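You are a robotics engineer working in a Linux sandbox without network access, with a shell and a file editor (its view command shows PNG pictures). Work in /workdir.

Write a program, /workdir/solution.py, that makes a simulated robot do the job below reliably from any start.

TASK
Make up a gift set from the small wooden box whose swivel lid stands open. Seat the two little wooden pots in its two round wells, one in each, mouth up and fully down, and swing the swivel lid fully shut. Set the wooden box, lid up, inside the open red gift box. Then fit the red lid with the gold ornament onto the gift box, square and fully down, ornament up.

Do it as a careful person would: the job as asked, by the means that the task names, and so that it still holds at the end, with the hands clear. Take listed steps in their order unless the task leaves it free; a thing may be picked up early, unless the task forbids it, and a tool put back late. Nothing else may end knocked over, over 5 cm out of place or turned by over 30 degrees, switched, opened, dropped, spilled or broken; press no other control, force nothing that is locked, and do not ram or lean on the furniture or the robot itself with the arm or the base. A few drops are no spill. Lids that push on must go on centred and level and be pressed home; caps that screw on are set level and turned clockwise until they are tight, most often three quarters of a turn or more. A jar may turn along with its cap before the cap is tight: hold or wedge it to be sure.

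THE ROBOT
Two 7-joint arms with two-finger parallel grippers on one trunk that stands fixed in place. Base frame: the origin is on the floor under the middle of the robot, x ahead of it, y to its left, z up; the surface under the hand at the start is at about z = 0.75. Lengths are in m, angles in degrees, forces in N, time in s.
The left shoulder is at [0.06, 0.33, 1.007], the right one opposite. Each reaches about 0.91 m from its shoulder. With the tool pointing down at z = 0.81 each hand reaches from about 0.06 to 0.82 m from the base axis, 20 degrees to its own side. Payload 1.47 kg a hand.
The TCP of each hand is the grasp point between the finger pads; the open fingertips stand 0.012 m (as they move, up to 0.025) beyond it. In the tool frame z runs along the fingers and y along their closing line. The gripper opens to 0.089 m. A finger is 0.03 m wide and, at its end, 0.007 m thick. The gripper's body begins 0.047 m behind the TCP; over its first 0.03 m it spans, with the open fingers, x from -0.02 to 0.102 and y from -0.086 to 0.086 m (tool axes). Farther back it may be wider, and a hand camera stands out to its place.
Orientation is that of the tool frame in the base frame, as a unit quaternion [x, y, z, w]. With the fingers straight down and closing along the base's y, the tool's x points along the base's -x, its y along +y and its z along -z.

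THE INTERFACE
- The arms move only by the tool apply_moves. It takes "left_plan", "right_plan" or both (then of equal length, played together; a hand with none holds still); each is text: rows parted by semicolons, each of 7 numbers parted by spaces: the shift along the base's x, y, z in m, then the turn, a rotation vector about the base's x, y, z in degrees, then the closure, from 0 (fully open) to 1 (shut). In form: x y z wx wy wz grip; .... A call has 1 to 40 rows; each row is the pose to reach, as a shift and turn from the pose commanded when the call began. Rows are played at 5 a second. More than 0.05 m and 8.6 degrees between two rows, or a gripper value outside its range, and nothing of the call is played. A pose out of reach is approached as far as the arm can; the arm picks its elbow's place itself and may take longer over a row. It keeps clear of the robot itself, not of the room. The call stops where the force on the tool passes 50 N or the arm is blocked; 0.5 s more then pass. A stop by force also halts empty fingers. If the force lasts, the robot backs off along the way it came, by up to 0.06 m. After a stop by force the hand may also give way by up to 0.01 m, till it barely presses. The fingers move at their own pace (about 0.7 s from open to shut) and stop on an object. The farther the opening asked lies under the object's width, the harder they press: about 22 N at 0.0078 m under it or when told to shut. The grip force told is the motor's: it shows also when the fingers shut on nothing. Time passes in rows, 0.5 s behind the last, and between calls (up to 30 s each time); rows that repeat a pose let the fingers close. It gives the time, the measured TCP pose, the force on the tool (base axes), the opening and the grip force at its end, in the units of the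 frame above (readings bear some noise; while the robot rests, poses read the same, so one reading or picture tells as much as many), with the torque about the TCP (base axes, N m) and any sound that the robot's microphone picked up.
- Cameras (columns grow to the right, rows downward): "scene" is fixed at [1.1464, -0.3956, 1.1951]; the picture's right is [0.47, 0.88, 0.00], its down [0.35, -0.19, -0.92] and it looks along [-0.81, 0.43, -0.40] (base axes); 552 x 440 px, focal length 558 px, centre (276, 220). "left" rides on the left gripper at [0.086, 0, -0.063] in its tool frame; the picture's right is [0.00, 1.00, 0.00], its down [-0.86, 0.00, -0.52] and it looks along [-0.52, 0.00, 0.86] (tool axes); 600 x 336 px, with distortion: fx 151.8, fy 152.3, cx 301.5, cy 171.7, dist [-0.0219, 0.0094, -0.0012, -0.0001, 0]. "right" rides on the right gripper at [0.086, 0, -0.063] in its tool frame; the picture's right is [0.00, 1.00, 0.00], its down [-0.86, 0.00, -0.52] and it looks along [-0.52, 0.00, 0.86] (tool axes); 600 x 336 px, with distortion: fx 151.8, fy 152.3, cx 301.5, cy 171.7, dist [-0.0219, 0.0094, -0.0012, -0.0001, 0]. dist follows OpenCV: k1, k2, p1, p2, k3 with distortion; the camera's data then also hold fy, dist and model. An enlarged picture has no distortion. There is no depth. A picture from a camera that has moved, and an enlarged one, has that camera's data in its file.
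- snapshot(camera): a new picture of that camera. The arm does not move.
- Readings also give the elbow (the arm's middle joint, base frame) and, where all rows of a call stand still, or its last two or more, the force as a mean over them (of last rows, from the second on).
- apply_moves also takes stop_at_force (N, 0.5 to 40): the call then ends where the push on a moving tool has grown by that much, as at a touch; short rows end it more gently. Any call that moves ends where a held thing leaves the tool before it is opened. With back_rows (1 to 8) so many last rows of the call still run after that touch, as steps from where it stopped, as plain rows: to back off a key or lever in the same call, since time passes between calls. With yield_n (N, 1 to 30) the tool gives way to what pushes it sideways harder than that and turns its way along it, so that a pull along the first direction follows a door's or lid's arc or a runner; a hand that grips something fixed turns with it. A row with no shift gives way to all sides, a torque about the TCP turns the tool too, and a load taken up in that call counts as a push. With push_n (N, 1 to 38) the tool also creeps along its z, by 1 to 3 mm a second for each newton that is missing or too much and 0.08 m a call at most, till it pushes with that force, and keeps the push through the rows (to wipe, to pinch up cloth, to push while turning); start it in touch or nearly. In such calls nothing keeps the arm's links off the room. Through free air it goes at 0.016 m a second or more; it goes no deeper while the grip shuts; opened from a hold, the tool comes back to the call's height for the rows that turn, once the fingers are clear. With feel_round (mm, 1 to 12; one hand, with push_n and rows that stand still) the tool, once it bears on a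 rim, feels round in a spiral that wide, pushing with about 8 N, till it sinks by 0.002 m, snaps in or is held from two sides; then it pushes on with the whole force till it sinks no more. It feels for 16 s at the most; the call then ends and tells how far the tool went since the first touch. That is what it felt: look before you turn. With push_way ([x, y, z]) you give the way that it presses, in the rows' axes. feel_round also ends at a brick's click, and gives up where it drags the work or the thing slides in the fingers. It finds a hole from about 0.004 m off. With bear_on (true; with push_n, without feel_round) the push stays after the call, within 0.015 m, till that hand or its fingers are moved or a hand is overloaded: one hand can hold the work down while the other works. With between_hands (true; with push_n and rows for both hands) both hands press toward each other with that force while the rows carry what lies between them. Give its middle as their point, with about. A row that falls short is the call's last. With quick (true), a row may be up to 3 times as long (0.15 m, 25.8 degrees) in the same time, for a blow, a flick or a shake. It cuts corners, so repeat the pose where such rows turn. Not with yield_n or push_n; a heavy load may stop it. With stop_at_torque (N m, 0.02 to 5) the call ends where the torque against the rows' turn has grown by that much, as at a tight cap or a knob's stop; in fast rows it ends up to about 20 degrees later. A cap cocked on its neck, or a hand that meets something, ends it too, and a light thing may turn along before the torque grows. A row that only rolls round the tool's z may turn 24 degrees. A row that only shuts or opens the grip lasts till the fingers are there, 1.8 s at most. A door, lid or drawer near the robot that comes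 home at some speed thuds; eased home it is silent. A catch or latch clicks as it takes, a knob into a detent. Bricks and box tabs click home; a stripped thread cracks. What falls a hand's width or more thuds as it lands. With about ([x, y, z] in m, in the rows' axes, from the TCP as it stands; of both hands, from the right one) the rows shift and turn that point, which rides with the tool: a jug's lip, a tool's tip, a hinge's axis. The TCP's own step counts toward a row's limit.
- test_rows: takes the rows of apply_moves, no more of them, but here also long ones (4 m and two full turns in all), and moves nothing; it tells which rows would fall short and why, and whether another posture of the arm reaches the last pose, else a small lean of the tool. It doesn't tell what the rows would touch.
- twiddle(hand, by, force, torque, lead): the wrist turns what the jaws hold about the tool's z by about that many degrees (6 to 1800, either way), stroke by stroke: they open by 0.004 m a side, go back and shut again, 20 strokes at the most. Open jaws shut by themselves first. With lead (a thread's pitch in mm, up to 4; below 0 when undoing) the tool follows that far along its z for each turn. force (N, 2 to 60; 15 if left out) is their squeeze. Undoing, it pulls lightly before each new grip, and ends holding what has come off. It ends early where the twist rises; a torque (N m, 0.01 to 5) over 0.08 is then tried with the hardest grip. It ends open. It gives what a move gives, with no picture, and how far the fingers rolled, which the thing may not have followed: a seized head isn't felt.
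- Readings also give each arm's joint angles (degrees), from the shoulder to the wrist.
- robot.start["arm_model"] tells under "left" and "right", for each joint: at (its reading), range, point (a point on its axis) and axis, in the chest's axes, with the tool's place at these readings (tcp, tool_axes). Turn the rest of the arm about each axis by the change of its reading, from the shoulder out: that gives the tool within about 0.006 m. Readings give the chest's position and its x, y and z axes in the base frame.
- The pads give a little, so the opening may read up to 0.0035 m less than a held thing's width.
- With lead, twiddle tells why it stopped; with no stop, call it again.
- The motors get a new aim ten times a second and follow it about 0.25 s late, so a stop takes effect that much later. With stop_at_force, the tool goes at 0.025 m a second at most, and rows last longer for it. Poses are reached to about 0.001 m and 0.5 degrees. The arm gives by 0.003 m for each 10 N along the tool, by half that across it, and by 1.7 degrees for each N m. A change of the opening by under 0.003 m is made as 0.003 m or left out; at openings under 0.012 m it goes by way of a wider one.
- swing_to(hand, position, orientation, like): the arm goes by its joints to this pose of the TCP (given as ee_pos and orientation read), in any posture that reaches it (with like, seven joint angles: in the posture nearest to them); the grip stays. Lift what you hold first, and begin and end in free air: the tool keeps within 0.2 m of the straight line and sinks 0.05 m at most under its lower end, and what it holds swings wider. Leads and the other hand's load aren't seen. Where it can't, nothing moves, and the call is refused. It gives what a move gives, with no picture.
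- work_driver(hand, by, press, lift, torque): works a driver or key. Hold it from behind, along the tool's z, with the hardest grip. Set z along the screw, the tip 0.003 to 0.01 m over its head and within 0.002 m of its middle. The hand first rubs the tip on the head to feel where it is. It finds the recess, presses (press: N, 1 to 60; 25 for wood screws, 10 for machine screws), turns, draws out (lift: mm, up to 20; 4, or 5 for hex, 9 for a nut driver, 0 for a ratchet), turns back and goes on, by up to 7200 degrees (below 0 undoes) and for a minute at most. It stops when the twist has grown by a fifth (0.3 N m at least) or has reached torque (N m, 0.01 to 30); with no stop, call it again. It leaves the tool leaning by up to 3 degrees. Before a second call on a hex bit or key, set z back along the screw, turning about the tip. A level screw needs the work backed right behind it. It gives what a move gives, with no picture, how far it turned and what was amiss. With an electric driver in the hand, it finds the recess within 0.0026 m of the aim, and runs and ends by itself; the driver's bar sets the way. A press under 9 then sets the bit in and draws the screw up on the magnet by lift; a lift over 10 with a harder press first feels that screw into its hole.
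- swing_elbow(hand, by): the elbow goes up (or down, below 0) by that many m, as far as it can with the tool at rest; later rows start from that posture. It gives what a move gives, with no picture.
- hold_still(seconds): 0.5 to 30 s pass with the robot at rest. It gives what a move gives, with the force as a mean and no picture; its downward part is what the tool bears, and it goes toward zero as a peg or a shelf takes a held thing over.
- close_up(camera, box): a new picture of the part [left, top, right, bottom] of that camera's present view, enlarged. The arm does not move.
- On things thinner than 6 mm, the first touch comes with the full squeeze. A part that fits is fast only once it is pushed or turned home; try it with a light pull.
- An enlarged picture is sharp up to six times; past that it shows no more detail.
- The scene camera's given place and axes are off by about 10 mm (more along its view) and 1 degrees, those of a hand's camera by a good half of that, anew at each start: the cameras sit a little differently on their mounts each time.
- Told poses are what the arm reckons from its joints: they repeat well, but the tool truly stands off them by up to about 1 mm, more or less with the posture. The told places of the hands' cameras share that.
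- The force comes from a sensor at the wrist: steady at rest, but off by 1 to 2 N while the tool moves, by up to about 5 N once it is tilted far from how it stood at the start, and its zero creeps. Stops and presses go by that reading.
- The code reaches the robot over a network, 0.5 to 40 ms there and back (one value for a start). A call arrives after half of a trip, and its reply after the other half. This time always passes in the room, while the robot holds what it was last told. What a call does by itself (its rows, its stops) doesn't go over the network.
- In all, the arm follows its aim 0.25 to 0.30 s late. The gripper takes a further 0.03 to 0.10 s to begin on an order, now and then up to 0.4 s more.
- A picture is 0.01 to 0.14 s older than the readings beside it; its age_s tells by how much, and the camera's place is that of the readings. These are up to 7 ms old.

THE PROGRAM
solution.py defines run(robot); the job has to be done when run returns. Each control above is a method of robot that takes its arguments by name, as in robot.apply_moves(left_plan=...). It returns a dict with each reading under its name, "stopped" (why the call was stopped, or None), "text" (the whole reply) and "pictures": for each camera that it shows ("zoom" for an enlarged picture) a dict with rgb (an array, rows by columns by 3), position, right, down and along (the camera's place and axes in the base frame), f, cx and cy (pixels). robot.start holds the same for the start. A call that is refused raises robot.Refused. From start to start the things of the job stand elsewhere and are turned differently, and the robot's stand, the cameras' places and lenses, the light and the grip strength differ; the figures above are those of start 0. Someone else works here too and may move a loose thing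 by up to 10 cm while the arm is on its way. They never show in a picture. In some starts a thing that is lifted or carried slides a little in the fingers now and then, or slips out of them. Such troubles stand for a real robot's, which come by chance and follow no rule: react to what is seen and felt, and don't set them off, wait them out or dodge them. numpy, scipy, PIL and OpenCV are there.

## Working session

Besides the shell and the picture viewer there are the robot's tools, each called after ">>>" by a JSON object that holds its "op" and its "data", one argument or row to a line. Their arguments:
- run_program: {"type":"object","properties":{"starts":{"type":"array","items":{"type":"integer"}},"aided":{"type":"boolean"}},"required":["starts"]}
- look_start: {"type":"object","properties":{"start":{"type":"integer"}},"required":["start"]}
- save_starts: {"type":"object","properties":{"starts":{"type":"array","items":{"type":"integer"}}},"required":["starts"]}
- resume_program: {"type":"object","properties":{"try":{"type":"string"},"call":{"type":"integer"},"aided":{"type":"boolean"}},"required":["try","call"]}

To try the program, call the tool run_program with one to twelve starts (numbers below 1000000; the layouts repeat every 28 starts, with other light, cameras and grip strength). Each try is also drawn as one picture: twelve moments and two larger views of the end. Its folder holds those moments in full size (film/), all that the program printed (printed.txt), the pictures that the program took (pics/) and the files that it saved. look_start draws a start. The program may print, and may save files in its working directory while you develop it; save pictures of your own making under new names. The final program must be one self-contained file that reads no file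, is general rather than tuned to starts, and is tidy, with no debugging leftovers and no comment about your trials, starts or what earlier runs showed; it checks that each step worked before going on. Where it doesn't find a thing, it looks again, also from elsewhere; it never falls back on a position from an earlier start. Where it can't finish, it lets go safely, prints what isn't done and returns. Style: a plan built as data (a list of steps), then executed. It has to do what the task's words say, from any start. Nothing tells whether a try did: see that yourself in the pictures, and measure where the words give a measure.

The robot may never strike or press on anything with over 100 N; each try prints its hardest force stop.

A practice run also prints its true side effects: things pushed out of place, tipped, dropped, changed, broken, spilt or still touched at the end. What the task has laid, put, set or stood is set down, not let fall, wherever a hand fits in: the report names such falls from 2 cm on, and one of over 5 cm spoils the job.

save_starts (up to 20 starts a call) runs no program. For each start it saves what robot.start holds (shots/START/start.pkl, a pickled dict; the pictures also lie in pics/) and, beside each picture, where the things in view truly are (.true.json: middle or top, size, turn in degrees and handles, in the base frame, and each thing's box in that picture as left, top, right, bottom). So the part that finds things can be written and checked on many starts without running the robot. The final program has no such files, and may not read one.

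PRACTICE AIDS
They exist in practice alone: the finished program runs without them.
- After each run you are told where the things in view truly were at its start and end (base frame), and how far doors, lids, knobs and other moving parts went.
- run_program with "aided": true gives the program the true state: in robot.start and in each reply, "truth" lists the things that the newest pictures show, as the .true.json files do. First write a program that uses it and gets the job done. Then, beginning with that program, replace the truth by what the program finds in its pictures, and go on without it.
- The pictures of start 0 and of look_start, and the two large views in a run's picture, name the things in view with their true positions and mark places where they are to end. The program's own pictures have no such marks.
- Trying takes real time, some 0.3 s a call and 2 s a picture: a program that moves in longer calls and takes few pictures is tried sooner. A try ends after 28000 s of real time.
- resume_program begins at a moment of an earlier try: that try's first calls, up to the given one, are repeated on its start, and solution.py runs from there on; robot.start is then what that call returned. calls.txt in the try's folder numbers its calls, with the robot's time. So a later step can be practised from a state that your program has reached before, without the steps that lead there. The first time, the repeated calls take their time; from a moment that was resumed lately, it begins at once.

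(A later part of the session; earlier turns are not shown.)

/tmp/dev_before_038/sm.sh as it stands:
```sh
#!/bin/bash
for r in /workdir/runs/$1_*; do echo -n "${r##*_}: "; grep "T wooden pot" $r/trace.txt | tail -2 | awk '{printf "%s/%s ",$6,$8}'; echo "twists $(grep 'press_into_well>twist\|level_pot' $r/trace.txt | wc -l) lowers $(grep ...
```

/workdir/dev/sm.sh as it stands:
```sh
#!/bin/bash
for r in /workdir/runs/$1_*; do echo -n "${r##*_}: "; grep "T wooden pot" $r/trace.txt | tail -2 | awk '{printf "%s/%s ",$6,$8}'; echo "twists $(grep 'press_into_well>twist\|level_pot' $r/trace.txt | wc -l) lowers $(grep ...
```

>>> {"op": "run_program", "data": {
  "starts": [41,66],
  "aided": true
}}

```text
start 41: the program ran to its end; ended at 268 s after 167 calls; force stops 0; side effects: none; picture: runs/041_start41/film.png
truly, at the start (base frame, m): wooden pot middle [0.552, -0.395, 0.758], turned 123.0 degrees; pin end well top [0.583, -0.333, 0.752], turned 2.0 degrees; wooden pot middle [0.486, -0.332, 0.758], turned -29.0 degrees; free end well top [0.629, -0.332, 0.752], turned 2.0 degrees; swivel lid middle [0.522, -0.325, 0.78], turned to 120.0 degrees (shut 0.0, open 135.0); filled wooden box middle [0.606, -0.333, 0.763], turned 2.0 degrees; red gift box top [0.57, -0.02, 0.753], turned 90.0 degrees; red gift box lid middle [0.541, 0.245, 0.777], turned 127.0 degrees; red gift box middle [0.57, -0.02, 0.77], turned 90.0 degrees; wrapped parcel middle [0.756, -0.131, 0.834], turned 92.0 degrees; wrapped parcel middle [0.76, -0.015, 0.801], turned 91.0 degrees; wrapped parcel middle [0.756, -0.13, 0.801], turned 92.0 degrees; wrapped parcel middle [0.763, 0.092, 0.801], turned 89.0 degrees; wrapped parcel middle [0.76, -0.017, 0.767],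 turned 90.0 degrees; wrapped parcel middle [0.766, -0.337, 0.868], turned 93.0 degrees; wrapped parcel middle [0.76, -0.234, 0.834], turned 92.0 degrees
truly, at the end (base frame, m): pin end well top [0.547, -0.019, 0.756], turned 0.0 degrees; free end well top [0.593, -0.019, 0.756], turned 0.0 degrees; swivel lid middle [0.57, -0.019, 0.784], turned to 0.0 degrees (shut 0.0, open 135.0); filled wooden box middle [0.57, -0.019, 0.767], turned 0.0 degrees; red gift box top [0.57, -0.02, 0.753], turned 90.0 degrees; red gift box lid middle [0.569, -0.02, 0.783], turned 90.0 degrees; cut sheet of wrapping foil middle [0.48, -0.8, 0.75], its own corners [[0.574, -0.875, 0.751], [0.566, -0.715, 0.751], [0.386, -0.725, 0.75], [0.395, -0.884, 0.75]], 100% lying open
truly, parts that move: swivel lid turns from 0 (shut) to 135 (open) degrees: 120 at the start, -0 to 120.2 on the way, 0 at the end
forced open draw
forced draw pot
The gift set is made up.
cpu 24

start 66: the program ran to its end; ended at 250 s after 162 calls; force stops 0; side effects: none; picture: runs/041_start66/film.png
truly, at the start (base frame, m): wooden pot middle [0.539, -0.359, 0.758], turned 81.0 degrees; pin end well top [0.651, -0.219, 0.752], turned 35.0 degrees; wooden pot middle [0.514, -0.101, 0.758], turned 150.0 degrees; free end well top [0.689, -0.193, 0.752], turned 35.0 degrees; swivel lid middle [0.596, -0.246, 0.78], turned to 120.0 degrees (shut 0.0, open 135.0); filled wooden box middle [0.67, -0.206, 0.763], turned 35.0 degrees; red gift box top [0.62, 0.03, 0.753], turned 90.0 degrees; red gift box lid middle [0.509, 0.329, 0.777], turned 159.0 degrees; red gift box middle [0.62, 0.03, 0.77], turned 90.0 degrees; wrapped parcel middle [0.816, -0.287, 0.868], turned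 93.0 degrees; wrapped parcel middle [0.813, 0.142, 0.801], turned 89.0 degrees; wrapped parcel middle [0.81, 0.035, 0.801], turned 91.0 degrees; wrapped parcel middle [0.815, -0.288, 0.834], turned 93.0 degrees; wrapped parcel middle [0.806, -0.081, 0.834], turned 92.0 degrees; wrapped parcel middle [0.811, 0.14, 0.767], turned 89.0 degrees; wrapped parcel middle [0.81, 0.033, 0.767], turned 90.0 degrees
truly, at the end (base frame, m): pin end well top [0.62, 0.008, 0.756], turned 90.0 degrees; free end well top [0.62, 0.053, 0.756], turned 90.0 degrees; swivel lid middle [0.62, 0.031, 0.784], turned to 0.0 degrees (shut 0.0, open 135.0); filled wooden box middle [0.62, 0.031, 0.767], turned 90.0 degrees; red gift box top [0.62, 0.03, 0.753], turned 90.0 degrees; red gift box lid middle [0.619, 0.03, 0.783], turned 90.0 degrees; cut sheet of wrapping foil middle [0.53, -0.75, 0.75], its own corners [[0.624, -0.825, 0.751], [0.616, -0.665, 0.751], [0.436, -0.675, 0.75], [0.445, -0.834, 0.75]], 100% lying open
truly, parts that move: swivel lid turns from 0 (shut) to 135 (open) degrees: 120 at the start, -0 to 120 on the way, 0 at the end; swivel lid turns from 0 (shut) to 135 (open) degrees: 120 at the start, 120 to 120 on the way, 120 at the end; swivel lid turns from 0 (shut) to 135 (open) degrees: 0 at the start, 0 to 0 on the way, 0 at the end
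forced open draw
forced draw wooden box
The gift set is made up.
cpu 23
```

```bash
cd /workdir; cat dev/gift.py dev/p9_debug.py > solution.py; grep -n "^DRAW\|^INJECT" solution.py
```

```text
1883:INJECT={}
1918:DRAW=0
```

>>> {"op": "run_program", "data": {
  "starts": [77,78,79,80,81,82,83,84,85,86,87,88],
  "aided": true
}}

```text
start 77: the program ran to its end; ended at 244 s after 147 calls; force stops 0; side effects: none; picture: runs/042_start77/film.png
truly, at the start (base frame, m): wooden pot middle [0.43, -0.163, 0.758], turned 159.0 degrees; pin end well top [0.516, -0.368, 0.752], turned -37.0 degrees; wooden pot middle [0.513, -0.107, 0.758], turned -24.0 degrees; free end well top [0.552, -0.396, 0.752], turned -37.0 degrees; swivel lid middle [0.473, -0.323, 0.78], turned to 120.0 degrees (shut 0.0, open 135.0); filled wooden box middle [0.534, -0.382, 0.763], turned -37.0 degrees; red gift box top [0.57, 0.03, 0.753], turned 90.0 degrees; red gift box lid middle [0.543, 0.243, 0.777], turned -89.0 degrees; red gift box middle [0.57, 0.03, 0.77], turned 90.0 degrees; wrapped parcel middle [0.766, -0.287, 0.868], turned 93.0 degrees; wrapped parcel middle [0.756, -0.081, 0.834], turned 92.0 degrees; wrapped parcel middle [0.765, -0.288, 0.834], turned 93.0 degrees; wrapped parcel middle [0.76, 0.035, 0.801], turned 91.0 degrees; wrapped parcel middle [0.756, -0.08, 0.801], turned 92.0 degrees; swivel lid middle [0.824, -0.53, 0.866], turned to 0.0 degrees (shut 0.0, open 135.0); wrapped parcel middle [0.763, -0.288, 0.801], turned 92.0 degrees
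truly, at the end (base frame, m): pin end well top [0.549, 0.031, 0.756], turned 0.0 degrees; free end well top [0.594, 0.032, 0.756], turned 0.0 degrees; swivel lid middle [0.571, 0.031, 0.784], turned to 0.0 degrees (shut 0.0, open 135.0); filled wooden box middle [0.571, 0.031, 0.767], turned 0.0 degrees; red gift box top [0.57, 0.03, 0.753], turned 90.0 degrees; red gift box lid middle [0.571, 0.03, 0.783], turned -90.0 degrees; cut sheet of wrapping foil middle [0.48, -0.75, 0.75], its own corners [[0.574, -0.825, 0.751], [0.566, -0.665, 0.751], [0.386, -0.675, 0.75], [0.395, -0.834, 0.75]], 100% lying open
truly, parts that move: swivel lid turns from 0 (shut) to 135 (open) degrees: 120 at the start, 120 to 120 on the way, 120 at the end; swivel lid turns from 0 (shut) to 135 (open) degrees: 0 at the start, 0 to 0 on the way, 0 at the end; swivel lid turns from 0 (shut) to 135 (open) degrees: 120 at the start, -0 to 120.7 on the way, 0 at the end; swivel lid turns from 0 (shut) to 135 (open) degrees: -0 at the start, -0 to -0 on the way, 0 at the end; swivel lid turns from 0 (shut) to 135 (open) degrees: 0.1 at the start, 0.1 to 0.1 on the way, 0.1 at the end; swivel lid turns from 0 (shut) to 135 (open) degrees: 1.6 at the start, 1.6 to 1.6 on the way, 1.6 at the end
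set the wooden box in the gift box: the wooden box slipped out of the fingers
The gift set is made up.
cpu 35

start 78: the program ran to its end; ended at 196 s after 129 calls; force stops 0; side effects: none; picture: runs/042_start78/film.png
truly, at the start (base frame, m): wooden pot middle [0.482, -0.181, 0.758], turned 32.0 degrees; pin end well top [0.602, -0.276, 0.752], turned 136.0 degrees; wooden pot middle [0.451, -0.258, 0.758], turned -129.0 degrees; free end well top [0.57, -0.244, 0.752], turned 136.0 degrees; swivel lid middle [0.639, -0.325, 0.78], turned to 120.0 degrees (shut 0.0, open 135.0); filled wooden box middle [0.586, -0.26, 0.763], turned 136.0 degrees; red gift box top [0.62, 0.03, 0.753], turned 90.0 degrees; red gift box lid middle [0.539, 0.356, 0.777], turned 45.0 degrees; red gift box middle [0.62, 0.03, 0.77], turned 90.0 degrees
truly, at the end (base frame, m): pin end well top [0.641, 0.03, 0.756], turned -180.0 degrees; free end well top [0.596, 0.03, 0.756], turned -180.0 degrees; swivel lid middle [0.619, 0.03, 0.784], turned to 0.1 degrees (shut 0.0, open 135.0); filled wooden box middle [0.619, 0.03, 0.767], turned -180.0 degrees; red gift box top [0.62, 0.03, 0.753], turned 90.0 degrees; red gift box lid middle [0.619, 0.03, 0.783], turned 90.0 degrees; cut sheet of wrapping foil middle [0.53, -0.75, 0.75], its own corners [[0.624, -0.825, 0.751], [0.616, -0.665, 0.751], [0.436, -0.675, 0.75], [0.445, -0.834, 0.75]], 100% lying open
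truly, parts that move: swivel lid turns from 0 (shut) to 135 (open) degrees: 120 at the start, -0 to 120 on the way, 0.1 at the end; swivel lid turns from 0 (shut) to 135 (open) degrees: 120 at the start, 120 to 120 on the way, 120 at the end; swivel lid turns from 0 (shut) to 135 (open) degrees: 0 at the start, 0 to 0 on the way, 0 at the end
The gift set is made up.
cpu 23

start 79: the program ran to its end; ended at 244 s after 155 calls; force stops 0; side effects: none; picture: runs/042_start79/film.png
truly, at the start (base frame, m): wooden pot middle [0.479, -0.021, 0.758], turned -4.0 degrees; pin end well top [0.478, -0.323, 0.752], turned 35.0 degrees; wooden pot middle [0.52, -0.159, 0.758], turned -33.0 degrees; free end well top [0.516, -0.297, 0.752], turned 35.0 degrees; swivel lid middle [0.423, -0.35, 0.78], turned to 120.0 degrees (shut 0.0, open 135.0); filled wooden box middle [0.497, -0.31, 0.763], turned 35.0 degrees; red gift box top [0.62, 0.03, 0.753], turned 90.0 degrees; red gift box lid middle [0.549, 0.36, 0.777], turned 84.0 degrees; red gift box middle [0.62, 0.03, 0.77], turned 90.0 degrees
truly, at the end (base frame, m): pin end well top [0.619, 0.008, 0.756], turned 90.0 degrees; free end well top [0.619, 0.054, 0.756], turned 90.0 degrees; swivel lid middle [0.619, 0.031, 0.784], turned to 0.0 degrees (shut 0.0, open 135.0); filled wooden box middle [0.619, 0.031, 0.767], turned 90.0 degrees; red gift box top [0.62, 0.03, 0.753], turned 90.0 degrees; red gift box lid middle [0.62, 0.03, 0.783], turned 90.0 degrees; cut sheet of wrapping foil middle [0.53, -0.75, 0.75], its own corners [[0.624, -0.825, 0.751], [0.616, -0.665, 0.751], [0.436, -0.675, 0.75], [0.445, -0.834, 0.75]], 100% lying open
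truly, parts that move: swivel lid turns from 0 (shut) to 135 (open) degrees: 120 at the start, -0 to 120 on the way, 0 at the end; swivel lid turns from 0 (shut) to 135 (open) degrees: 120 at the start, 120 to 120 on the way, 120 at the end; swivel lid turns from 0 (shut) to 135 (open) degrees: 0 at the start, 0 to 0 on the way, 0 at the end; swivel lid turns from 0 (shut) to 135 (open) degrees: 0 at the start, 0 to 0 on the way, 0 at the end
set the wooden box in the gift box: the right hand fell short of its aim
The gift set is made up.
cpu 30

start 80: the program ran to its end; ended at 195 s after 127 calls; force stops 0; side effects: none; picture: runs/042_start80/film.png
truly, at the start (base frame, m): wooden pot middle [0.503, -0.317, 0.758], turned 54.0 degrees; pin end well top [0.547, -0.234, 0.752], turned 9.0 degrees; wooden pot middle [0.408, -0.248, 0.758], turned 80.0 degrees; free end well top [0.592, -0.227, 0.752], turned 9.0 degrees; swivel lid middle [0.485, -0.234, 0.78], turned to 120.0 degrees (shut 0.0, open 135.0); filled wooden box middle [0.569, -0.231, 0.763], turned 9.0 degrees; red gift box top [0.57, 0.03, 0.753], turned 90.0 degrees; red gift box lid middle [0.575, 0.327, 0.777], turned 96.0 degrees; red gift box middle [0.57, 0.03, 0.77], turned 90.0 degrees; wrapped parcel middle [0.766, -0.287, 0.868], turned 93.0 degrees; wrapped parcel middle [0.765, -0.288, 0.834], turned 93.0 degrees; wrapped parcel middle [0.76, 0.035, 0.801], turned 91.0 degrees; wrapped parcel middle [0.763, -0.288, 0.801], turned 92.0 degrees; wrapped parcel middle [0.763, 0.142, 0.801], turned 89.0 degrees; wrapped parcel middle [0.756, -0.081, 0.834], turned 92.0 degrees; wrapped parcel middle [0.76, -0.184, 0.834], turned 92.0 degrees
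truly, at the end (base frame, m): pin end well top [0.548, 0.03, 0.756], turned 0.0 degrees; free end well top [0.594, 0.03, 0.756], turned 0.0 degrees; swivel lid middle [0.571, 0.03, 0.784], turned to 0.1 degrees (shut 0.0, open 135.0); filled wooden box middle [0.571, 0.03, 0.767], turned 0.0 degrees; red gift box top [0.57, 0.03, 0.753], turned 90.0 degrees; red gift box lid middle [0.57, 0.03, 0.783], turned 90.0 degrees; cut sheet of wrapping foil middle [0.48, -0.75, 0.75], its own corners [[0.574, -0.825, 0.751], [0.566, -0.665, 0.751], [0.386, -0.675, 0.75], [0.395, -0.834, 0.75]], 100% lying open
truly, parts that move: swivel lid turns from 0 (shut) to 135 (open) degrees: 120 at the start, -0 to 120 on the way, 0.1 at the end; swivel lid turns from 0 (shut) to 135 (open) degrees: 120 at the start, 120 to 120 on the way, 120 at the end; swivel lid turns from 0 (shut) to 135 (open) degrees: 0 at the start, 0 to 0 on the way, 0 at the end
The gift set is made up.
cpu 24

start 81: the program ran to its end; ended at 267 s after 164 calls; force stops 0; side effects: none; picture: runs/042_start81/film.png
truly, at the start (base frame, m): wooden pot middle [0.582, -0.393, 0.758], turned -149.0 degrees; pin end well top [0.56, -0.21, 0.752], turned 131.0 degrees; wooden pot middle [0.516, -0.302, 0.758], turned -43.0 degrees; free end well top [0.53, -0.176, 0.752], turned 131.0 degrees; swivel lid middle [0.593, -0.263, 0.78], turned to 120.0 degrees (shut 0.0, open 135.0); filled wooden box middle [0.545, -0.193, 0.763], turned 131.0 degrees; red gift box top [0.62, -0.02, 0.753], turned 90.0 degrees; red gift box lid middle [0.543, 0.18, 0.777], turned 168.0 degrees; red gift box middle [0.62, -0.02, 0.77], turned 90.0 degrees; wrapped parcel middle [0.81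, -0.016, 0.801], turned 90.0 degrees; wrapped parcel middle [0.813, 0.092, 0.801], turned 89.0 degrees; wrapped parcel middle [0.806, -0.131, 0.834], turned 92.0 degrees; wrapped parcel middle [0.81, -0.017, 0.767], turned 90.0 degrees; wrapped parcel middle [0.812, 0.09, 0.767], turned 89.0 degrees; wrapped parcel middle [0.816, -0.338, 0.868], turned 93.0 degrees; wrapped parcel middle [0.805, -0.13, 0.801], turned 92.0 degrees
truly, at the end (base frame, m): pin end well top [0.641, -0.02, 0.756], turned -180.0 degrees; free end well top [0.596, -0.02, 0.756], turned -180.0 degrees; swivel lid middle [0.619, -0.02, 0.784], turned to 0.0 degrees (shut 0.0, open 135.0); filled wooden box middle [0.619, -0.02, 0.767], turned -180.0 degrees; red gift box top [0.619, -0.02, 0.753], turned 90.0 degrees; red gift box lid middle [0.619, -0.02, 0.783], turned 90.0 degrees; cut sheet of wrapping foil middle [0.53, -0.8, 0.75], its own corners [[0.624, -0.875, 0.751], [0.616, -0.715, 0.751], [0.436, -0.725, 0.75], [0.444, -0.885, 0.75]], 100% lying open
truly, parts that move: swivel lid turns from 0 (shut) to 135 (open) degrees: 120 at the start, -0 to 120.2 on the way, 0 at the end
seat a pot in the well by the pin: the fingers did not close on the pot
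The gift set is made up.
cpu 36

start 82: the program ran to its end; ended at 271 s after 163 calls; force stops 0; side effects: none; picture: runs/042_start82/film.png
truly, at the start (base frame, m): wooden pot middle [0.722, -0.414, 0.758], turned 106.0 degrees; pin end well top [0.576, -0.336, 0.752], turned 43.0 degrees; wooden pot middle [0.537, -0.008, 0.758], turned 124.0 degrees; free end well top [0.61, -0.305, 0.752], turned 43.0 degrees; swivel lid middle [0.525, -0.37, 0.78], turned to 120.0 degrees (shut 0.0, open 135.0); filled wooden box middle [0.593, -0.321, 0.763], turned 43.0 degrees; red gift box top [0.67, 0.03, 0.753], turned 90.0 degrees; red gift box lid middle [0.612, 0.326, 0.777], turned 112.0 degrees; red gift box middle [0.67, 0.03, 0.77], turned 90.0 degrees; cut sheet of wrapping foil middle [0.58, -0.75, 0.75], its own corners [[0.674, -0.825, 0.751], [0.666, -0.665, 0.751], [0.486, -0.675, 0.75], [0.495, -0.834, 0.75]], 100% lying open; wrapped parcel middle [0.866, -0.287, 0.868], turned 93.0 degrees
truly, at the end (base frame, m): pin end well top [0.671, 0.008, 0.756], turned 90.0 degrees; free end well top [0.671, 0.054, 0.756], turned 90.0 degrees; swivel lid middle [0.671, 0.031, 0.784], turned to 0.1 degrees (shut 0.0, open 135.0); filled wooden box middle [0.671, 0.031, 0.767], turned 90.0 degrees; red gift box top [0.67, 0.03, 0.753], turned 90.0 degrees; red gift box lid middle [0.671, 0.03, 0.783], turned 90.0 degrees; cut sheet of wrapping foil middle [0.58, -0.75, 0.75], its own corners [[0.674, -0.825, 0.751], [0.666, -0.665, 0.751], [0.486, -0.675, 0.75], [0.495, -0.834, 0.75]], 100% lying open
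truly, parts that move: swivel lid turns from 0 (shut) to 135 (open) degrees: 120 at the start, 0.1 to 120.4 on the way, 0.1 at the end; swivel lid turns from 0 (shut) to 135 (open) degrees: 120 at the start, 120 to 120 on the way, 120 at the end; swivel lid turns from 0 (shut) to 135 (open) degrees: 0 at the start, 0 to 0 on the way, 0 at the end; swivel lid turns from 0 (shut) to 135 (open) degrees: 0 at the start, 0 to 0 on the way, 0 at the end
seat a pot in the well by the pin: the fingers did not close on the pot
The gift set is made up.
cpu 38

start 83: the program ran to its end; ended at 229 s after 150 calls; force stops 0; side effects: none; picture: runs/042_start83/film.png
truly, at the start (base frame, m): wooden pot middle [0.582, -0.39, 0.758], turned -145.0 degrees; pin end well top [0.627, -0.174, 0.752], turned -118.0 degrees; wooden pot middle [0.457, -0.062, 0.758], turned 114.0 degrees; free end well top [0.605, -0.214, 0.752], turned -118.0 degrees; swivel lid middle [0.664, -0.124, 0.78], turned to 120.0 degrees (shut 0.0, open 135.0); filled wooden box middle [0.616, -0.194, 0.763], turned -118.0 degrees; red gift box top [0.57, 0.03, 0.753], turned 90.0 degrees; red gift box lid middle [0.504, 0.304, 0.777], turned 66.0 degrees; wrapped parcel middle [0.766, -0.287, 0.868], turned 93.0 degrees; wrapped parcel middle [0.765, -0.288, 0.834], turned 93.0 degrees; red gift box middle [0.57, 0.03, 0.77], turned 90.0 degrees; wrapped parcel middle [0.763, -0.288, 0.801], turned 92.0 degrees; wrapped parcel middle [0.761, -0.288, 0.767], turned 93.0 degrees; wrapped parcel middle [0.76, -0.184, 0.834], turned 92.0 degrees; wrapped parcel middle [0.82, -0.284, 0.834], turned 92.0 degrees; wrapped parcel middle [0.759, -0.183, 0.801], turned 91.0 degrees
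truly, at the end (base frame, m): pin end well top [0.569, 0.054, 0.756], turned -90.0 degrees; free end well top [0.57, 0.008, 0.756], turned -90.0 degrees; swivel lid middle [0.569, 0.031, 0.784], turned to 0.0 degrees (shut 0.0, open 135.0); filled wooden box middle [0.569, 0.031, 0.767], turned -90.0 degrees; red gift box top [0.57, 0.03, 0.753], turned 90.0 degrees; red gift box lid middle [0.57, 0.03, 0.783], turned 90.0 degrees; cut sheet of wrapping foil middle [0.48, -0.75, 0.75], its own corners [[0.574, -0.825, 0.751], [0.566, -0.665, 0.751], [0.386, -0.675, 0.75], [0.395, -0.834, 0.75]], 100% lying open
truly, parts that move: swivel lid turns from 0 (shut) to 135 (open) degrees: 120 at the start, -0 to 120 on the way, 0 at the end; swivel lid turns from 0 (shut) to 135 (open) degrees: 120 at the start, 120 to 120 on the way, 120 at the end; swivel lid turns from 0 (shut) to 135 (open) degrees: 0 at the start, 0 to 0 on the way, 0 at the end
The gift set is made up.
cpu 22

start 84: the program ran to its end; ended at 196 s after 130 calls; force stops 0; side effects: none; picture: runs/042_start84/film.png
truly, at the start (base frame, m): wooden pot middle [0.471, -0.08, 0.758], turned 67.0 degrees; pin end well top [0.557, -0.254, 0.752], turned 66.0 degrees; wooden pot middle [0.593, -0.143, 0.758], turned 8.0 degrees; free end well top [0.575, -0.212, 0.752], turned 66.0 degrees; swivel lid middle [0.523, -0.306, 0.78], turned to 120.0 degrees (shut 0.0, open 135.0); filled wooden box middle [0.566, -0.233, 0.763], turned 66.0 degrees; red gift box top [0.62, -0.02, 0.753], turned 90.0 degrees; red gift box lid middle [0.651, 0.239, 0.777], turned 45.0 degrees; red gift box middle [0.62, -0.02, 0.77], turned 90.0 degrees; wrapped parcel middle [0.813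, 0.092, 0.801], turned 89.0 degrees; wrapped parcel middle [0.81, -0.015, 0.801], turned 91.0 degrees; wrapped parcel middle [0.811, 0.09, 0.767], turned 89.0 degrees
truly, at the end (base frame, m): pin end well top [0.621, -0.042, 0.756], turned 90.0 degrees; free end well top [0.621, 0.004, 0.756], turned 90.0 degrees; swivel lid middle [0.621, -0.019, 0.784], turned to 0.0 degrees (shut 0.0, open 135.0); filled wooden box middle [0.621, -0.019, 0.767], turned 90.0 degrees; red gift box top [0.621, -0.02, 0.753], turned 90.0 degrees; red gift box lid middle [0.621, -0.02, 0.783], turned 90.0 degrees; cut sheet of wrapping foil middle [0.53, -0.8, 0.75], its own corners [[0.624, -0.875, 0.751], [0.616, -0.715, 0.751], [0.436, -0.725, 0.75], [0.445, -0.884, 0.75]], 100% lying open
truly, parts that move: swivel lid turns from 0 (shut) to 135 (open) degrees: 120 at the start, -0 to 120.4 on the way, 0 at the end
The gift set is made up.
cpu 23

start 85: the program ran to its end; ended at 292 s after 178 calls; force stops 0; side effects: none; picture: runs/042_start85/film.png
truly, at the start (base frame, m): wooden pot middle [0.512, -0.313, 0.758], turned -160.0 degrees; pin end well top [0.49, -0.234, 0.752], turned 149.0 degrees; wooden pot middle [0.592, -0.335, 0.758], turned -48.0 degrees; free end well top [0.451, -0.21, 0.752], turned 149.0 degrees; swivel lid middle [0.537, -0.274, 0.78], turned to 120.0 degrees (shut 0.0, open 135.0); filled wooden box middle [0.47, -0.222, 0.763], turned 149.0 degrees; red gift box top [0.62, 0.03, 0.753], turned 90.0 degrees; red gift box lid middle [0.547, 0.37, 0.777], turned -122.0 degrees; red gift box middle [0.62, 0.03, 0.77], turned 90.0 degrees; wrapped parcel middle [0.81, 0.035, 0.801], turned 91.0 degrees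; wrapped parcel middle [0.813, 0.142, 0.801], turned 89.0 degrees; wrapped parcel middle [0.806, -0.081, 0.834], turned 92.0 degrees; wrapped parcel middle [0.81, 0.033, 0.767], turned 90.0 degrees; wrapped parcel middle [0.811, 0.14, 0.767], turned 89.0 degrees; wrapped parcel middle [0.806, -0.08, 0.801], turned 92.0 degrees; wrapped parcel middle [0.864, 0.03, 0.801], turned 91.0 degrees
truly, at the end (base frame, m): pin end well top [0.644, 0.03, 0.756], turned 180.0 degrees; free end well top [0.599, 0.03, 0.756], turned 180.0 degrees; swivel lid middle [0.622, 0.03, 0.784], turned to 0.1 degrees (shut 0.0, open 135.0); filled wooden box middle [0.622, 0.03, 0.767], turned 180.0 degrees; red gift box top [0.62, 0.03, 0.753], turned 90.0 degrees; red gift box lid middle [0.621, 0.03, 0.783], turned -90.0 degrees; cut sheet of wrapping foil middle [0.53, -0.75, 0.75], its own corners [[0.624, -0.825, 0.751], [0.616, -0.665, 0.751], [0.436, -0.675, 0.75], [0.445, -0.834, 0.75]], 100% lying open
truly, parts that move: swivel lid turns from 0 (shut) to 135 (open) degrees: 120 at the start, -0 to 120 on the way, 0.1 at the end; swivel lid turns from 0 (shut) to 135 (open) degrees: 120 at the start, 120 to 120 on the way, 120 at the end; swivel lid turns from 0 (shut) to 135 (open) degrees: 0 at the start, 0 to 0 on the way, 0 at the end; swivel lid turns from 0 (shut) to 135 (open) degrees: 119.9 at the start, 119.9 to 119.9 on the way, 119.9 at the end
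seat a pot in the well by the pin: the fingers did not close on the pot
The gift set is made up.
cpu 39

start 86: the program ran to its end; ended at 338 s after 195 calls; force stops 0; side effects: none; picture: runs/042_start86/film.png
truly, at the start (base frame, m): wooden pot middle [0.499, -0.38, 0.758], turned -105.0 degrees; pin end well top [0.618, -0.225, 0.752], turned 55.0 degrees; wooden pot middle [0.655, -0.33, 0.758], turned 6.0 degrees; free end well top [0.644, -0.188, 0.752], turned 55.0 degrees; swivel lid middle [0.574, -0.269, 0.78], turned to 120.0 degrees (shut 0.0, open 135.0); filled wooden box middle [0.631, -0.207, 0.763], turned 55.0 degrees; red gift box top [0.62, 0.03, 0.753], turned 90.0 degrees; red gift box lid middle [0.538, 0.288, 0.777], turned -174.0 degrees; red gift box middle [0.62, 0.03, 0.77], turned 90.0 degrees; wrapped parcel middle [0.816, -0.287, 0.868], turned 93.0 degrees; wrapped parcel middle [0.81, 0.035, 0.801], turned 91.0 degrees; wrapped parcel middle [0.813, 0.142, 0.801], turned 89.0 degrees; wrapped parcel middle [0.815, -0.288, 0.834], turned 93.0 degrees; wrapped parcel middle [0.806, -0.081, 0.834], turned 92.0 degrees; wrapped parcel middle [0.81, -0.184, 0.834], turned 92.0 degrees; wrapped parcel middle [0.81, 0.033, 0.767], turned 90.0 degrees
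truly, at the end (base frame, m): pin end well top [0.62, 0.01, 0.756], turned 90.0 degrees; free end well top [0.62, 0.055, 0.756], turned 90.0 degrees; swivel lid middle [0.62, 0.032, 0.784], turned to 0.0 degrees (shut 0.0, open 135.0); filled wooden box middle [0.62, 0.032, 0.767], turned 90.0 degrees; red gift box top [0.621, 0.03, 0.753], turned 90.0 degrees; red gift box lid middle [0.621, 0.03, 0.783], turned 90.0 degrees; cut sheet of wrapping foil middle [0.53, -0.75, 0.75], its own corners [[0.624, -0.825, 0.751], [0.616, -0.665, 0.751], [0.436, -0.675, 0.75], [0.445, -0.834, 0.75]], 100% lying open
truly, parts that move: swivel lid turns from 0 (shut) to 135 (open) degrees: 120 at the start, -0 to 120 on the way, 0 at the end; swivel lid turns from 0 (shut) to 135 (open) degrees: 120 at the start, 120 to 120 on the way, 120 at the end; swivel lid turns from 0 (shut) to 135 (open) degrees: 0 at the start, 0 to 0 on the way, 0 at the end; swivel lid turns from 0 (shut) to 135 (open) degrees: 120 at the start, 120 to 120 on the way, 120 at the end
seat a pot in the well by the pin: the fingers did not close on the pot
seat a pot in the other well: the pot does not stand mouth up on the floor of its well
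The gift set is made up.
cpu 49

start 87: the program ran to its end; ended at 280 s after 168 calls; force stops 0; side effects: none; picture: runs/042_start87/film.png
truly, at the start (base frame, m): wooden pot middle [0.557, -0.217, 0.758], turned 87.0 degrees; pin end well top [0.658, -0.198, 0.752], turned -51.0 degrees; wooden pot middle [0.447, 0.125, 0.758], turned 27.0 degrees; free end well top [0.686, -0.234, 0.752], turned -51.0 degrees; swivel lid middle [0.628, -0.144, 0.78], turned to 120.0 degrees (shut 0.0, open 135.0); filled wooden box middle [0.672, -0.216, 0.763], turned -51.0 degrees; red gift box top [0.62, 0.08, 0.753], turned 90.0 degrees; red gift box lid middle [0.523, 0.308, 0.777], turned -85.0 degrees; red gift box middle [0.62, 0.08, 0.77], turned 90.0 degrees; wrapped parcel middle [0.81, 0.085, 0.801], turned 91.0 degrees; wrapped parcel middle [0.813, 0.192, 0.801], turned 89.0 degrees; wrapped parcel middle [0.806, -0.031, 0.834], turned 92.0 degrees
truly, at the end (base frame, m): pin end well top [0.598, 0.081, 0.756], turned 0.0 degrees; free end well top [0.644, 0.081, 0.756], turned 0.0 degrees; swivel lid middle [0.621, 0.081, 0.784], turned to 0.0 degrees (shut 0.0, open 135.0); filled wooden box middle [0.621, 0.081, 0.767], turned 0.0 degrees; red gift box top [0.62, 0.08, 0.753], turned 90.0 degrees; red gift box lid middle [0.621, 0.08, 0.783], turned -90.0 degrees; cut sheet of wrapping foil middle [0.53, -0.7, 0.75], its own corners [[0.624, -0.775, 0.751], [0.616, -0.615, 0.751], [0.436, -0.625, 0.75], [0.445, -0.784, 0.75]], 100% lying open
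truly, parts that move: swivel lid turns from 0 (shut) to 135 (open) degrees: 120 at the start, -0 to 120 on the way, 0 at the end; swivel lid turns from 0 (shut) to 135 (open) degrees: 120 at the start, 120 to 120 on the way, 120 at the end; swivel lid turns from 0 (shut) to 135 (open) degrees: 0 at the start, 0 to 0 on the way, 0 at the end; swivel lid turns from 0 (shut) to 135 (open) degrees: -0 at the start, -0 to -0 on the way, -0 at the end; swivel lid turns from 0 (shut) to 135 (open) degrees: 0 at the start, 0 to 0 on the way, 0 at the end; swivel lid turns from 0 (shut) to 135 (open) degrees: -0 at the start, -0 to -0 on the way, -0 at the end
seat a pot in the well by the pin: the fingers did not close on the pot
The gift set is made up.
cpu 46

start 88: the program ran to its end; ended at 219 s after 144 calls; force stops 0; side effects: none; picture: runs/042_start88/film.png
truly, at the start (base frame, m): wooden pot middle [0.591, -0.366, 0.758], turned 20.0 degrees; pin end well top [0.631, -0.176, 0.752], turned -96.0 degrees; wooden pot middle [0.454, -0.099, 0.758], turned 176.0 degrees; free end well top [0.627, -0.221, 0.752], turned -96.0 degrees; swivel lid middle [0.648, -0.116, 0.78], turned to 120.0 degrees (shut 0.0, open 135.0); filled wooden box middle [0.629, -0.199, 0.763], turned -96.0 degrees; red gift box top [0.57, 0.03, 0.753], turned 90.0 degrees; red gift box lid middle [0.537, 0.375, 0.777], turned -112.0 degrees; wrapped parcel middle [0.766, -0.287, 0.868], turned 93.0 degrees; wrapped parcel middle [0.765, -0.288, 0.834], turned 93.0 degrees; red gift box middle [0.57, 0.03, 0.77], turned 90.0 degrees; wrapped parcel middle [0.76, -0.184, 0.834], turned 92.0 degrees; wrapped parcel middle [0.763, -0.288, 0.801], turned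 92.0 degrees; wrapped parcel middle [0.759, -0.183, 0.801], turned 91.0 degrees; wrapped parcel middle [0.761, -0.288, 0.767], turned 93.0 degrees; wrapped parcel middle [0.756, -0.081, 0.834], turned 92.0 degrees
truly, at the end (base frame, m): free end well top [0.571, 0.007, 0.756], turned -91.0 degrees; red gift box top [0.57, 0.03, 0.753], turned 90.0 degrees; red gift box lid middle [0.57, 0.029, 0.783], turned -90.0 degrees; cut sheet of wrapping foil middle [0.48, -0.75, 0.75], its own corners [[0.574, -0.825, 0.751], [0.566, -0.665, 0.751], [0.386, -0.675, 0.75], [0.395, -0.834, 0.75]], 100% lying open
truly, parts that move: swivel lid turns from 0 (shut) to 135 (open) degrees: 120 at the start, -0 to 120.2 on the way, 0.1 at the end; swivel lid turns from 0 (shut) to 135 (open) degrees: 120 at the start, 120 to 120 on the way, 120 at the end; swivel lid turns from 0 (shut) to 135 (open) degrees: 0 at the start, 0 to 0 on the way, 0 at the end
The gift set is made up.
cpu 23
```

```bash
cd /workdir; dev/sm.sh 042 2>&1 | cut -c1-170 | head -30; cat /tmp/mock2.txt | cut -c1-230; grep -B5 -A3 "out of reach" runs/042_start79/trace.txt | cut -c1-230 | head -14; echo; grep -n "press_into_well\|wooden pot" runs/042_start86/trace.txt | grep -v survey | sed -n '12,40p' | cut -c1-170
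```

```text
start77: 0.765)/0 0.765)/0 twists 0 lowers 1
start78: 0.765)/0 0.765)/0 twists 0 lowers 1
start79: 0.765)/0 0.765)/0 twists 0 lowers 1
start80: 0.765)/0 0.765)/0 twists 0 lowers 1
start81: 0.765)/0 0.765)/0 twists 0 lowers 1
start82: 0.765)/0 0.765)/0 twists 0 lowers 1
start83: 0.765)/0 0.765)/0 twists 0 lowers 1
start84: 0.765)/0 0.765)/0 twists 0 lowers 1
start85: 0.765)/0 0.765)/0 twists 0 lowers 1
start86: 0.765)/0 0.765)/0 twists 0 lowers 1
start87: 0.765)/0 0.765)/0 twists 0 lowers 1
start88: 0.765)/0 0.765)/0 twists 0 lowers 1
move:case 24 clean of 28 
32 ok ['27 moved case', '27 HIT case'] ['the fingers met something on their way down']
46 ok ['28 moved case', '28 HIT case'] ['the fingers met something on their way down', 'the pot is not where it was']
50 ok ['30 moved case', '70 HIT case'] []
52 ok ['30 moved case', '85 HIT case'] []

move:0 26 clean of 28 
29 ok ['42 moved 0', '44 HIT 0'] ['the fingers met something on their way down']
41 ok ['25 moved 0', '90 out of reach'] ['the right hand cannot get at the pot', 'the left hand fell short of its aim']


99:      T wooden pot (0.618, -0.225, 0.761) -93.0 0 None rel 
110:      T wooden pot (0.644, -0.187, 0.806) -20.0 0 None rel [ 1.9 -0.5 19.3]
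115:      T wooden pot (0.644, -0.188, 0.79) -19.0 0 None rel [ 1.3 -0.4 19.5]
122:88 149.3 seat_pot>press_into_well>rise>move [0.643, -0.1904, 0.8153] yaw -124.5 w 0.0389 j3/7 4.6 -40.0
123:89 150.7 seat_pot>press_into_well>move [0.6433, -0.189, 0.8157] yaw -124.5 w 0.0 j3/7 4.6 -39.8
124:90 152.8 seat_pot>press_into_well>feel [0.6442, -0.189, 0.8076] yaw -124.5 w 0.0 j3/7 4.6 -39.8 stopped in row 8 (right hand): the force on the tool changed by as muc
125:91 158.2 seat_pot>press_into_well [0.644, -0.1887, 0.8036] yaw -125.1 w 0.0 j3/7 4.9 -38.6
126:92 159.1 seat_pot>press_into_well>move [0.6427, -0.1885, 0.8058] yaw -124.0 w 0.0 j3/7 5.5 -40.2
127:93 160.6 seat_pot>press_into_well>feel [0.6434, -0.1885, 0.8035] yaw -124.1 w 0.0 j3/7 5.3 -39.8 stopped in row 5 (right hand): the force on the tool changed by as mu
128:94 166.0 seat_pot>press_into_well [0.6431, -0.1897, 0.8031] yaw -124.8 w 0.0 j3/7 5.6 -38.8
129:95 166.7 seat_pot>press_into_well>move [0.6426, -0.1888, 0.8052] yaw -124.7 w 0.0 j3/7 5.6 -38.8
130:96 168.2 seat_pot>press_into_well>feel [0.6435, -0.1891, 0.8019] yaw -124.7 w 0.0 j3/7 5.8 -39.2 stopped in row 5 (right hand): the force on the tool changed by as mu
131:97 169.4 seat_pot>press_into_well>rise>move [0.6437, -0.1889, 0.8457] yaw -124.7 w 0.0 j3/7 6.3 -39.5
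132:98 170.8 seat_pot>press_into_well>set_opening [0.6438, -0.189, 0.8456] yaw -124.7 w 0.0621 j3/7 6.3 -39.5
133:99 close_up seat_pot>press_into_well>close_up
134:      T wooden pot (0.616, -0.225, 0.761) -92.0 0 None rel 
135:      T wooden pot (0.637, -0.186, 0.765) -50.0 39 None rel 
159:      T wooden pot (0.617, -0.224, 0.761) -92.0 0 None rel 
170:      T wooden pot (0.641, -0.184, 0.761) -62.0 0 None rel 
182:      T wooden pot (0.619, -0.224, 0.761) -99.0 0 None rel 
183:      T wooden pot (0.648, -0.188, 0.761) -69.0 0 None rel 
212:      T wooden pot (0.619, 0.011, 0.825) -59.0 0 None rel [-18.8  -0.1  21.3]
213:      T wooden pot (0.618, 0.057, 0.825) -28.0 0 None rel [27.2 -1.4 21.3]
229:      T wooden pot (0.619, 0.011, 0.765) -59.0 0 None rel 
230:      T wooden pot (0.617, 0.058, 0.765) -28.0 0 None rel 
304:      T wooden pot (0.62, 0.011, 0.765) -59.0 0 None rel 
305:      T wooden pot (0.618, 0.057, 0.765) -28.0 0 None rel 
```

```bash
cd /workdir; grep -B9 -A2 -m1 "empty_hands" runs/042_start79/trace.txt | cut -c1-200; grep -n "pack_case" runs/042_start79/trace.txt | head -14 | cut -c1-200; echo; sed -n 108,122p runs/042_start86/trace.txt | cut -c1-170
```

```text
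115:71 119.6 pack_case>pick_case>reach_for>approach>travel [0.5016, -0.3104, 0.844] yaw -164.4 w 0.0622 j3/7 -4.4 -13.4
116:72 120.6 pack_case>pick_case>reach_for>approach>travel [0.5014, -0.3103, 0.845] yaw -150.6 w 0.0622 j3/7 -3.6 -27.0
117:73 close_up pack_case>pick_case>reach_for>approach>look>look_at_case>close_up
127:74 124.6 pack_case>pick_case>descend>feel [0.5014, -0.3103, 0.7815] yaw -151.2 w 0.0622 j3/7 -3.3 -27.1
128:75 125.9 pack_case>pick_case>pick_up>pinch>set_opening [0.5015, -0.3103, 0.7818] yaw -151.2 w 0.0481 j3/7 -3.3 -27.2
129:76 127.7 pack_case>pick_case>pick_up>move [0.5014, -0.3105, 0.8456] yaw -151.2 w 0.0481 j3/7 -3.4 -26.4
130:77 130.9 pack_case>approach>travel [0.6185, 0.0318, 0.8457] yaw -89.8 w 0.0481 j3/7 13.1 -52.1
131:78 close_up pack_case>approach>look_at_gift>look_at_red>close_up
140:79 131.8 pack_case>stand_load>move [0.6189, 0.0312, 0.8462] yaw -89.9 w 0.0481 j3/7 13.1 -52.1
141:80 135.2 pack_case>stand_load>feel [0.6186, 0.0315, 0.7936] yaw -89.9 w 0.0481 j3/7 12.6 -51.6
142:81 136.8 pack_case>stand_load>feel [0.6197, 0.032, 0.7903] yaw -89.9 w 0.0481 j3/7 12.6 -51.7 stopped in row 6 (right hand): the force on the tool changed by as much as was asked; the 
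143:82 137.8 pack_case>stand_load>feel>check_load [0.6189, 0.0314, 0.7905] yaw -89.9 w 0.0481 j3/7 12.6 -51.6
144:83 139.2 pack_case>stand_load>feel [0.6196, 0.0321, 0.7903] yaw -89.8 w 0.0481 j3/7 12.6 -51.6
145:84 141.1 pack_case>stand_load>release>set_opening [0.6194, 0.0319, 0.7901] yaw -89.8 w 0.05 j3/7 12.6 -51.6

81 142.5 seat_pot>approach>travel [0.6433, -0.1889, 0.8253] yaw -125.0 w 0.0316 j3/7 4.5 -39.5
82 close_up seat_pot>approach>sight_pot_and_well>close_up
      T wooden pot (0.644, -0.187, 0.806) -20.0 0 None rel [ 1.9 -0.5 19.3]
      fit WholePot [ 0.6489 -0.1804  0.8076] [0. 0.] 0.23 15.0 d [2.5 4.3 6.4] 
      fit Case [ 0.6306 -0.2074  0.75  ] [ 55.4 120.9] 0.95 69.0 d [0.1 0.  0. ] 
83 144.2 seat_pot>feel [0.6436, -0.1893, 0.8095] yaw -124.5 w 0.0316 j3/7 4.5 -39.9
84 close_up seat_pot>sight_pot_and_well>close_up
      T wooden pot (0.644, -0.188, 0.79) -19.0 0 None rel [ 1.3 -0.4 19.5]
      fit WholePot [ 0.6456 -0.1839  0.7985] [0. 0.] 0.55 35.0 d [4.9 8.7 7.9] 
      fit WholePot [ 0.6515 -0.1777  0.7962] [0. 0.] 0.45 31.0 d [5.1 6.7 9.6] 
      fit Case [ 0.6303 -0.2074  0.75  ] [ 54.8 120.9] 0.81 63.0 d [-0.3  0.   0. ] 
85 145.9 seat_pot>feel [0.6434, -0.1895, 0.8009] yaw -124.5 w 0.0316 j3/7 4.5 -39.8
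86 147.4 seat_pot>release>set_opening [0.6432, -0.1896, 0.8018] yaw -124.5 w 0.0328 j3/7 4.5 -39.8
87 148.6 seat_pot>release>set_opening [0.6431, -0.1896, 0.8018] yaw -124.5 w 0.0389 j3/7 4.5 -39.8
88 149.3 seat_pot>press_into_well>rise>move [0.643, -0.1904, 0.8153] yaw -124.5 w 0.0389 j3/7 4.6 -40.0
```

```bash
cd /workdir; python3 - <<'E'
import glob,re
n=0;W=[]
for f in sorted(glob.glob('runs/0[234]*/trace.txt')):
    if int(f[5:8])<24: continue
    L=[l for l in open(f) if not l.startswith(' ')]
    for i,l in enumerate(L):
        if ' seat_pot>release>set_opening' in l and ' seat_pot>release' not in L[i-1]:
            w=[float(re.search(r' w (\S+)',x).group(1)) for x in L[i-1:i+2]]
            p=[x for x in L[i:i+7] if 'press_into_well>feel' in x]
            if not p: continue
            z=eval(re.search(r'\[.*?\]',p[0]).group(0))[2]; n+=1; W.append((w[0],w[1],z>.796))
            if z>.796 or z<.79: print(f[5:17],w,z)
print(n)
import numpy as np; W=np.array(W)
for lo in np.arange(.031,.0335,.0005):
    m=(W[:,0]>=lo)&(W[:,0]<lo+.0005); print(round(lo,4),m.sum(),W[m,2].sum(),W[m,1].mean().round(4) if m.any() else '')
E
```

```text
024_start15/ [0.0319, 0.0333, 0.0392] 0.8025
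024_start21/ [0.0328, 0.0341, 0.04] 0.7994
025_start16/ [0.0331, 0.0353, 0.0399] 0.8087
025_start24/ [0.0328, 0.0344, 0.0395] 0.8035
025_start27/ [0.0328, 0.0343, 0.0396] 0.7994
029_start44/ [0.0323, 0.0337, 0.0396] 0.8105
036_start63/ [0.0328, 0.0344, 0.0396] 0.7978
037_start76/ [0.032, 0.034, 0.0388] 0.8033
040_start61/ [0.0329, 0.0344, 0.0397] 0.7995
041_start41/ [0.0327, 0.035, 0.0395] 0.8038
042_start81/ [0.0324, 0.0336, 0.0396] 0.8021
042_start83/ [0.0328, 0.0344, 0.0396] 0.7992
042_start86/ [0.0316, 0.0328, 0.0389] 0.8076
173
0.031 0 0.0 
0.0315 20 2.0 0.0331
0.032 56 3.0 0.0337
0.0325 85 7.0 0.0343
0.033 12 1.0 0.0348
0.0335 0 0.0 
```

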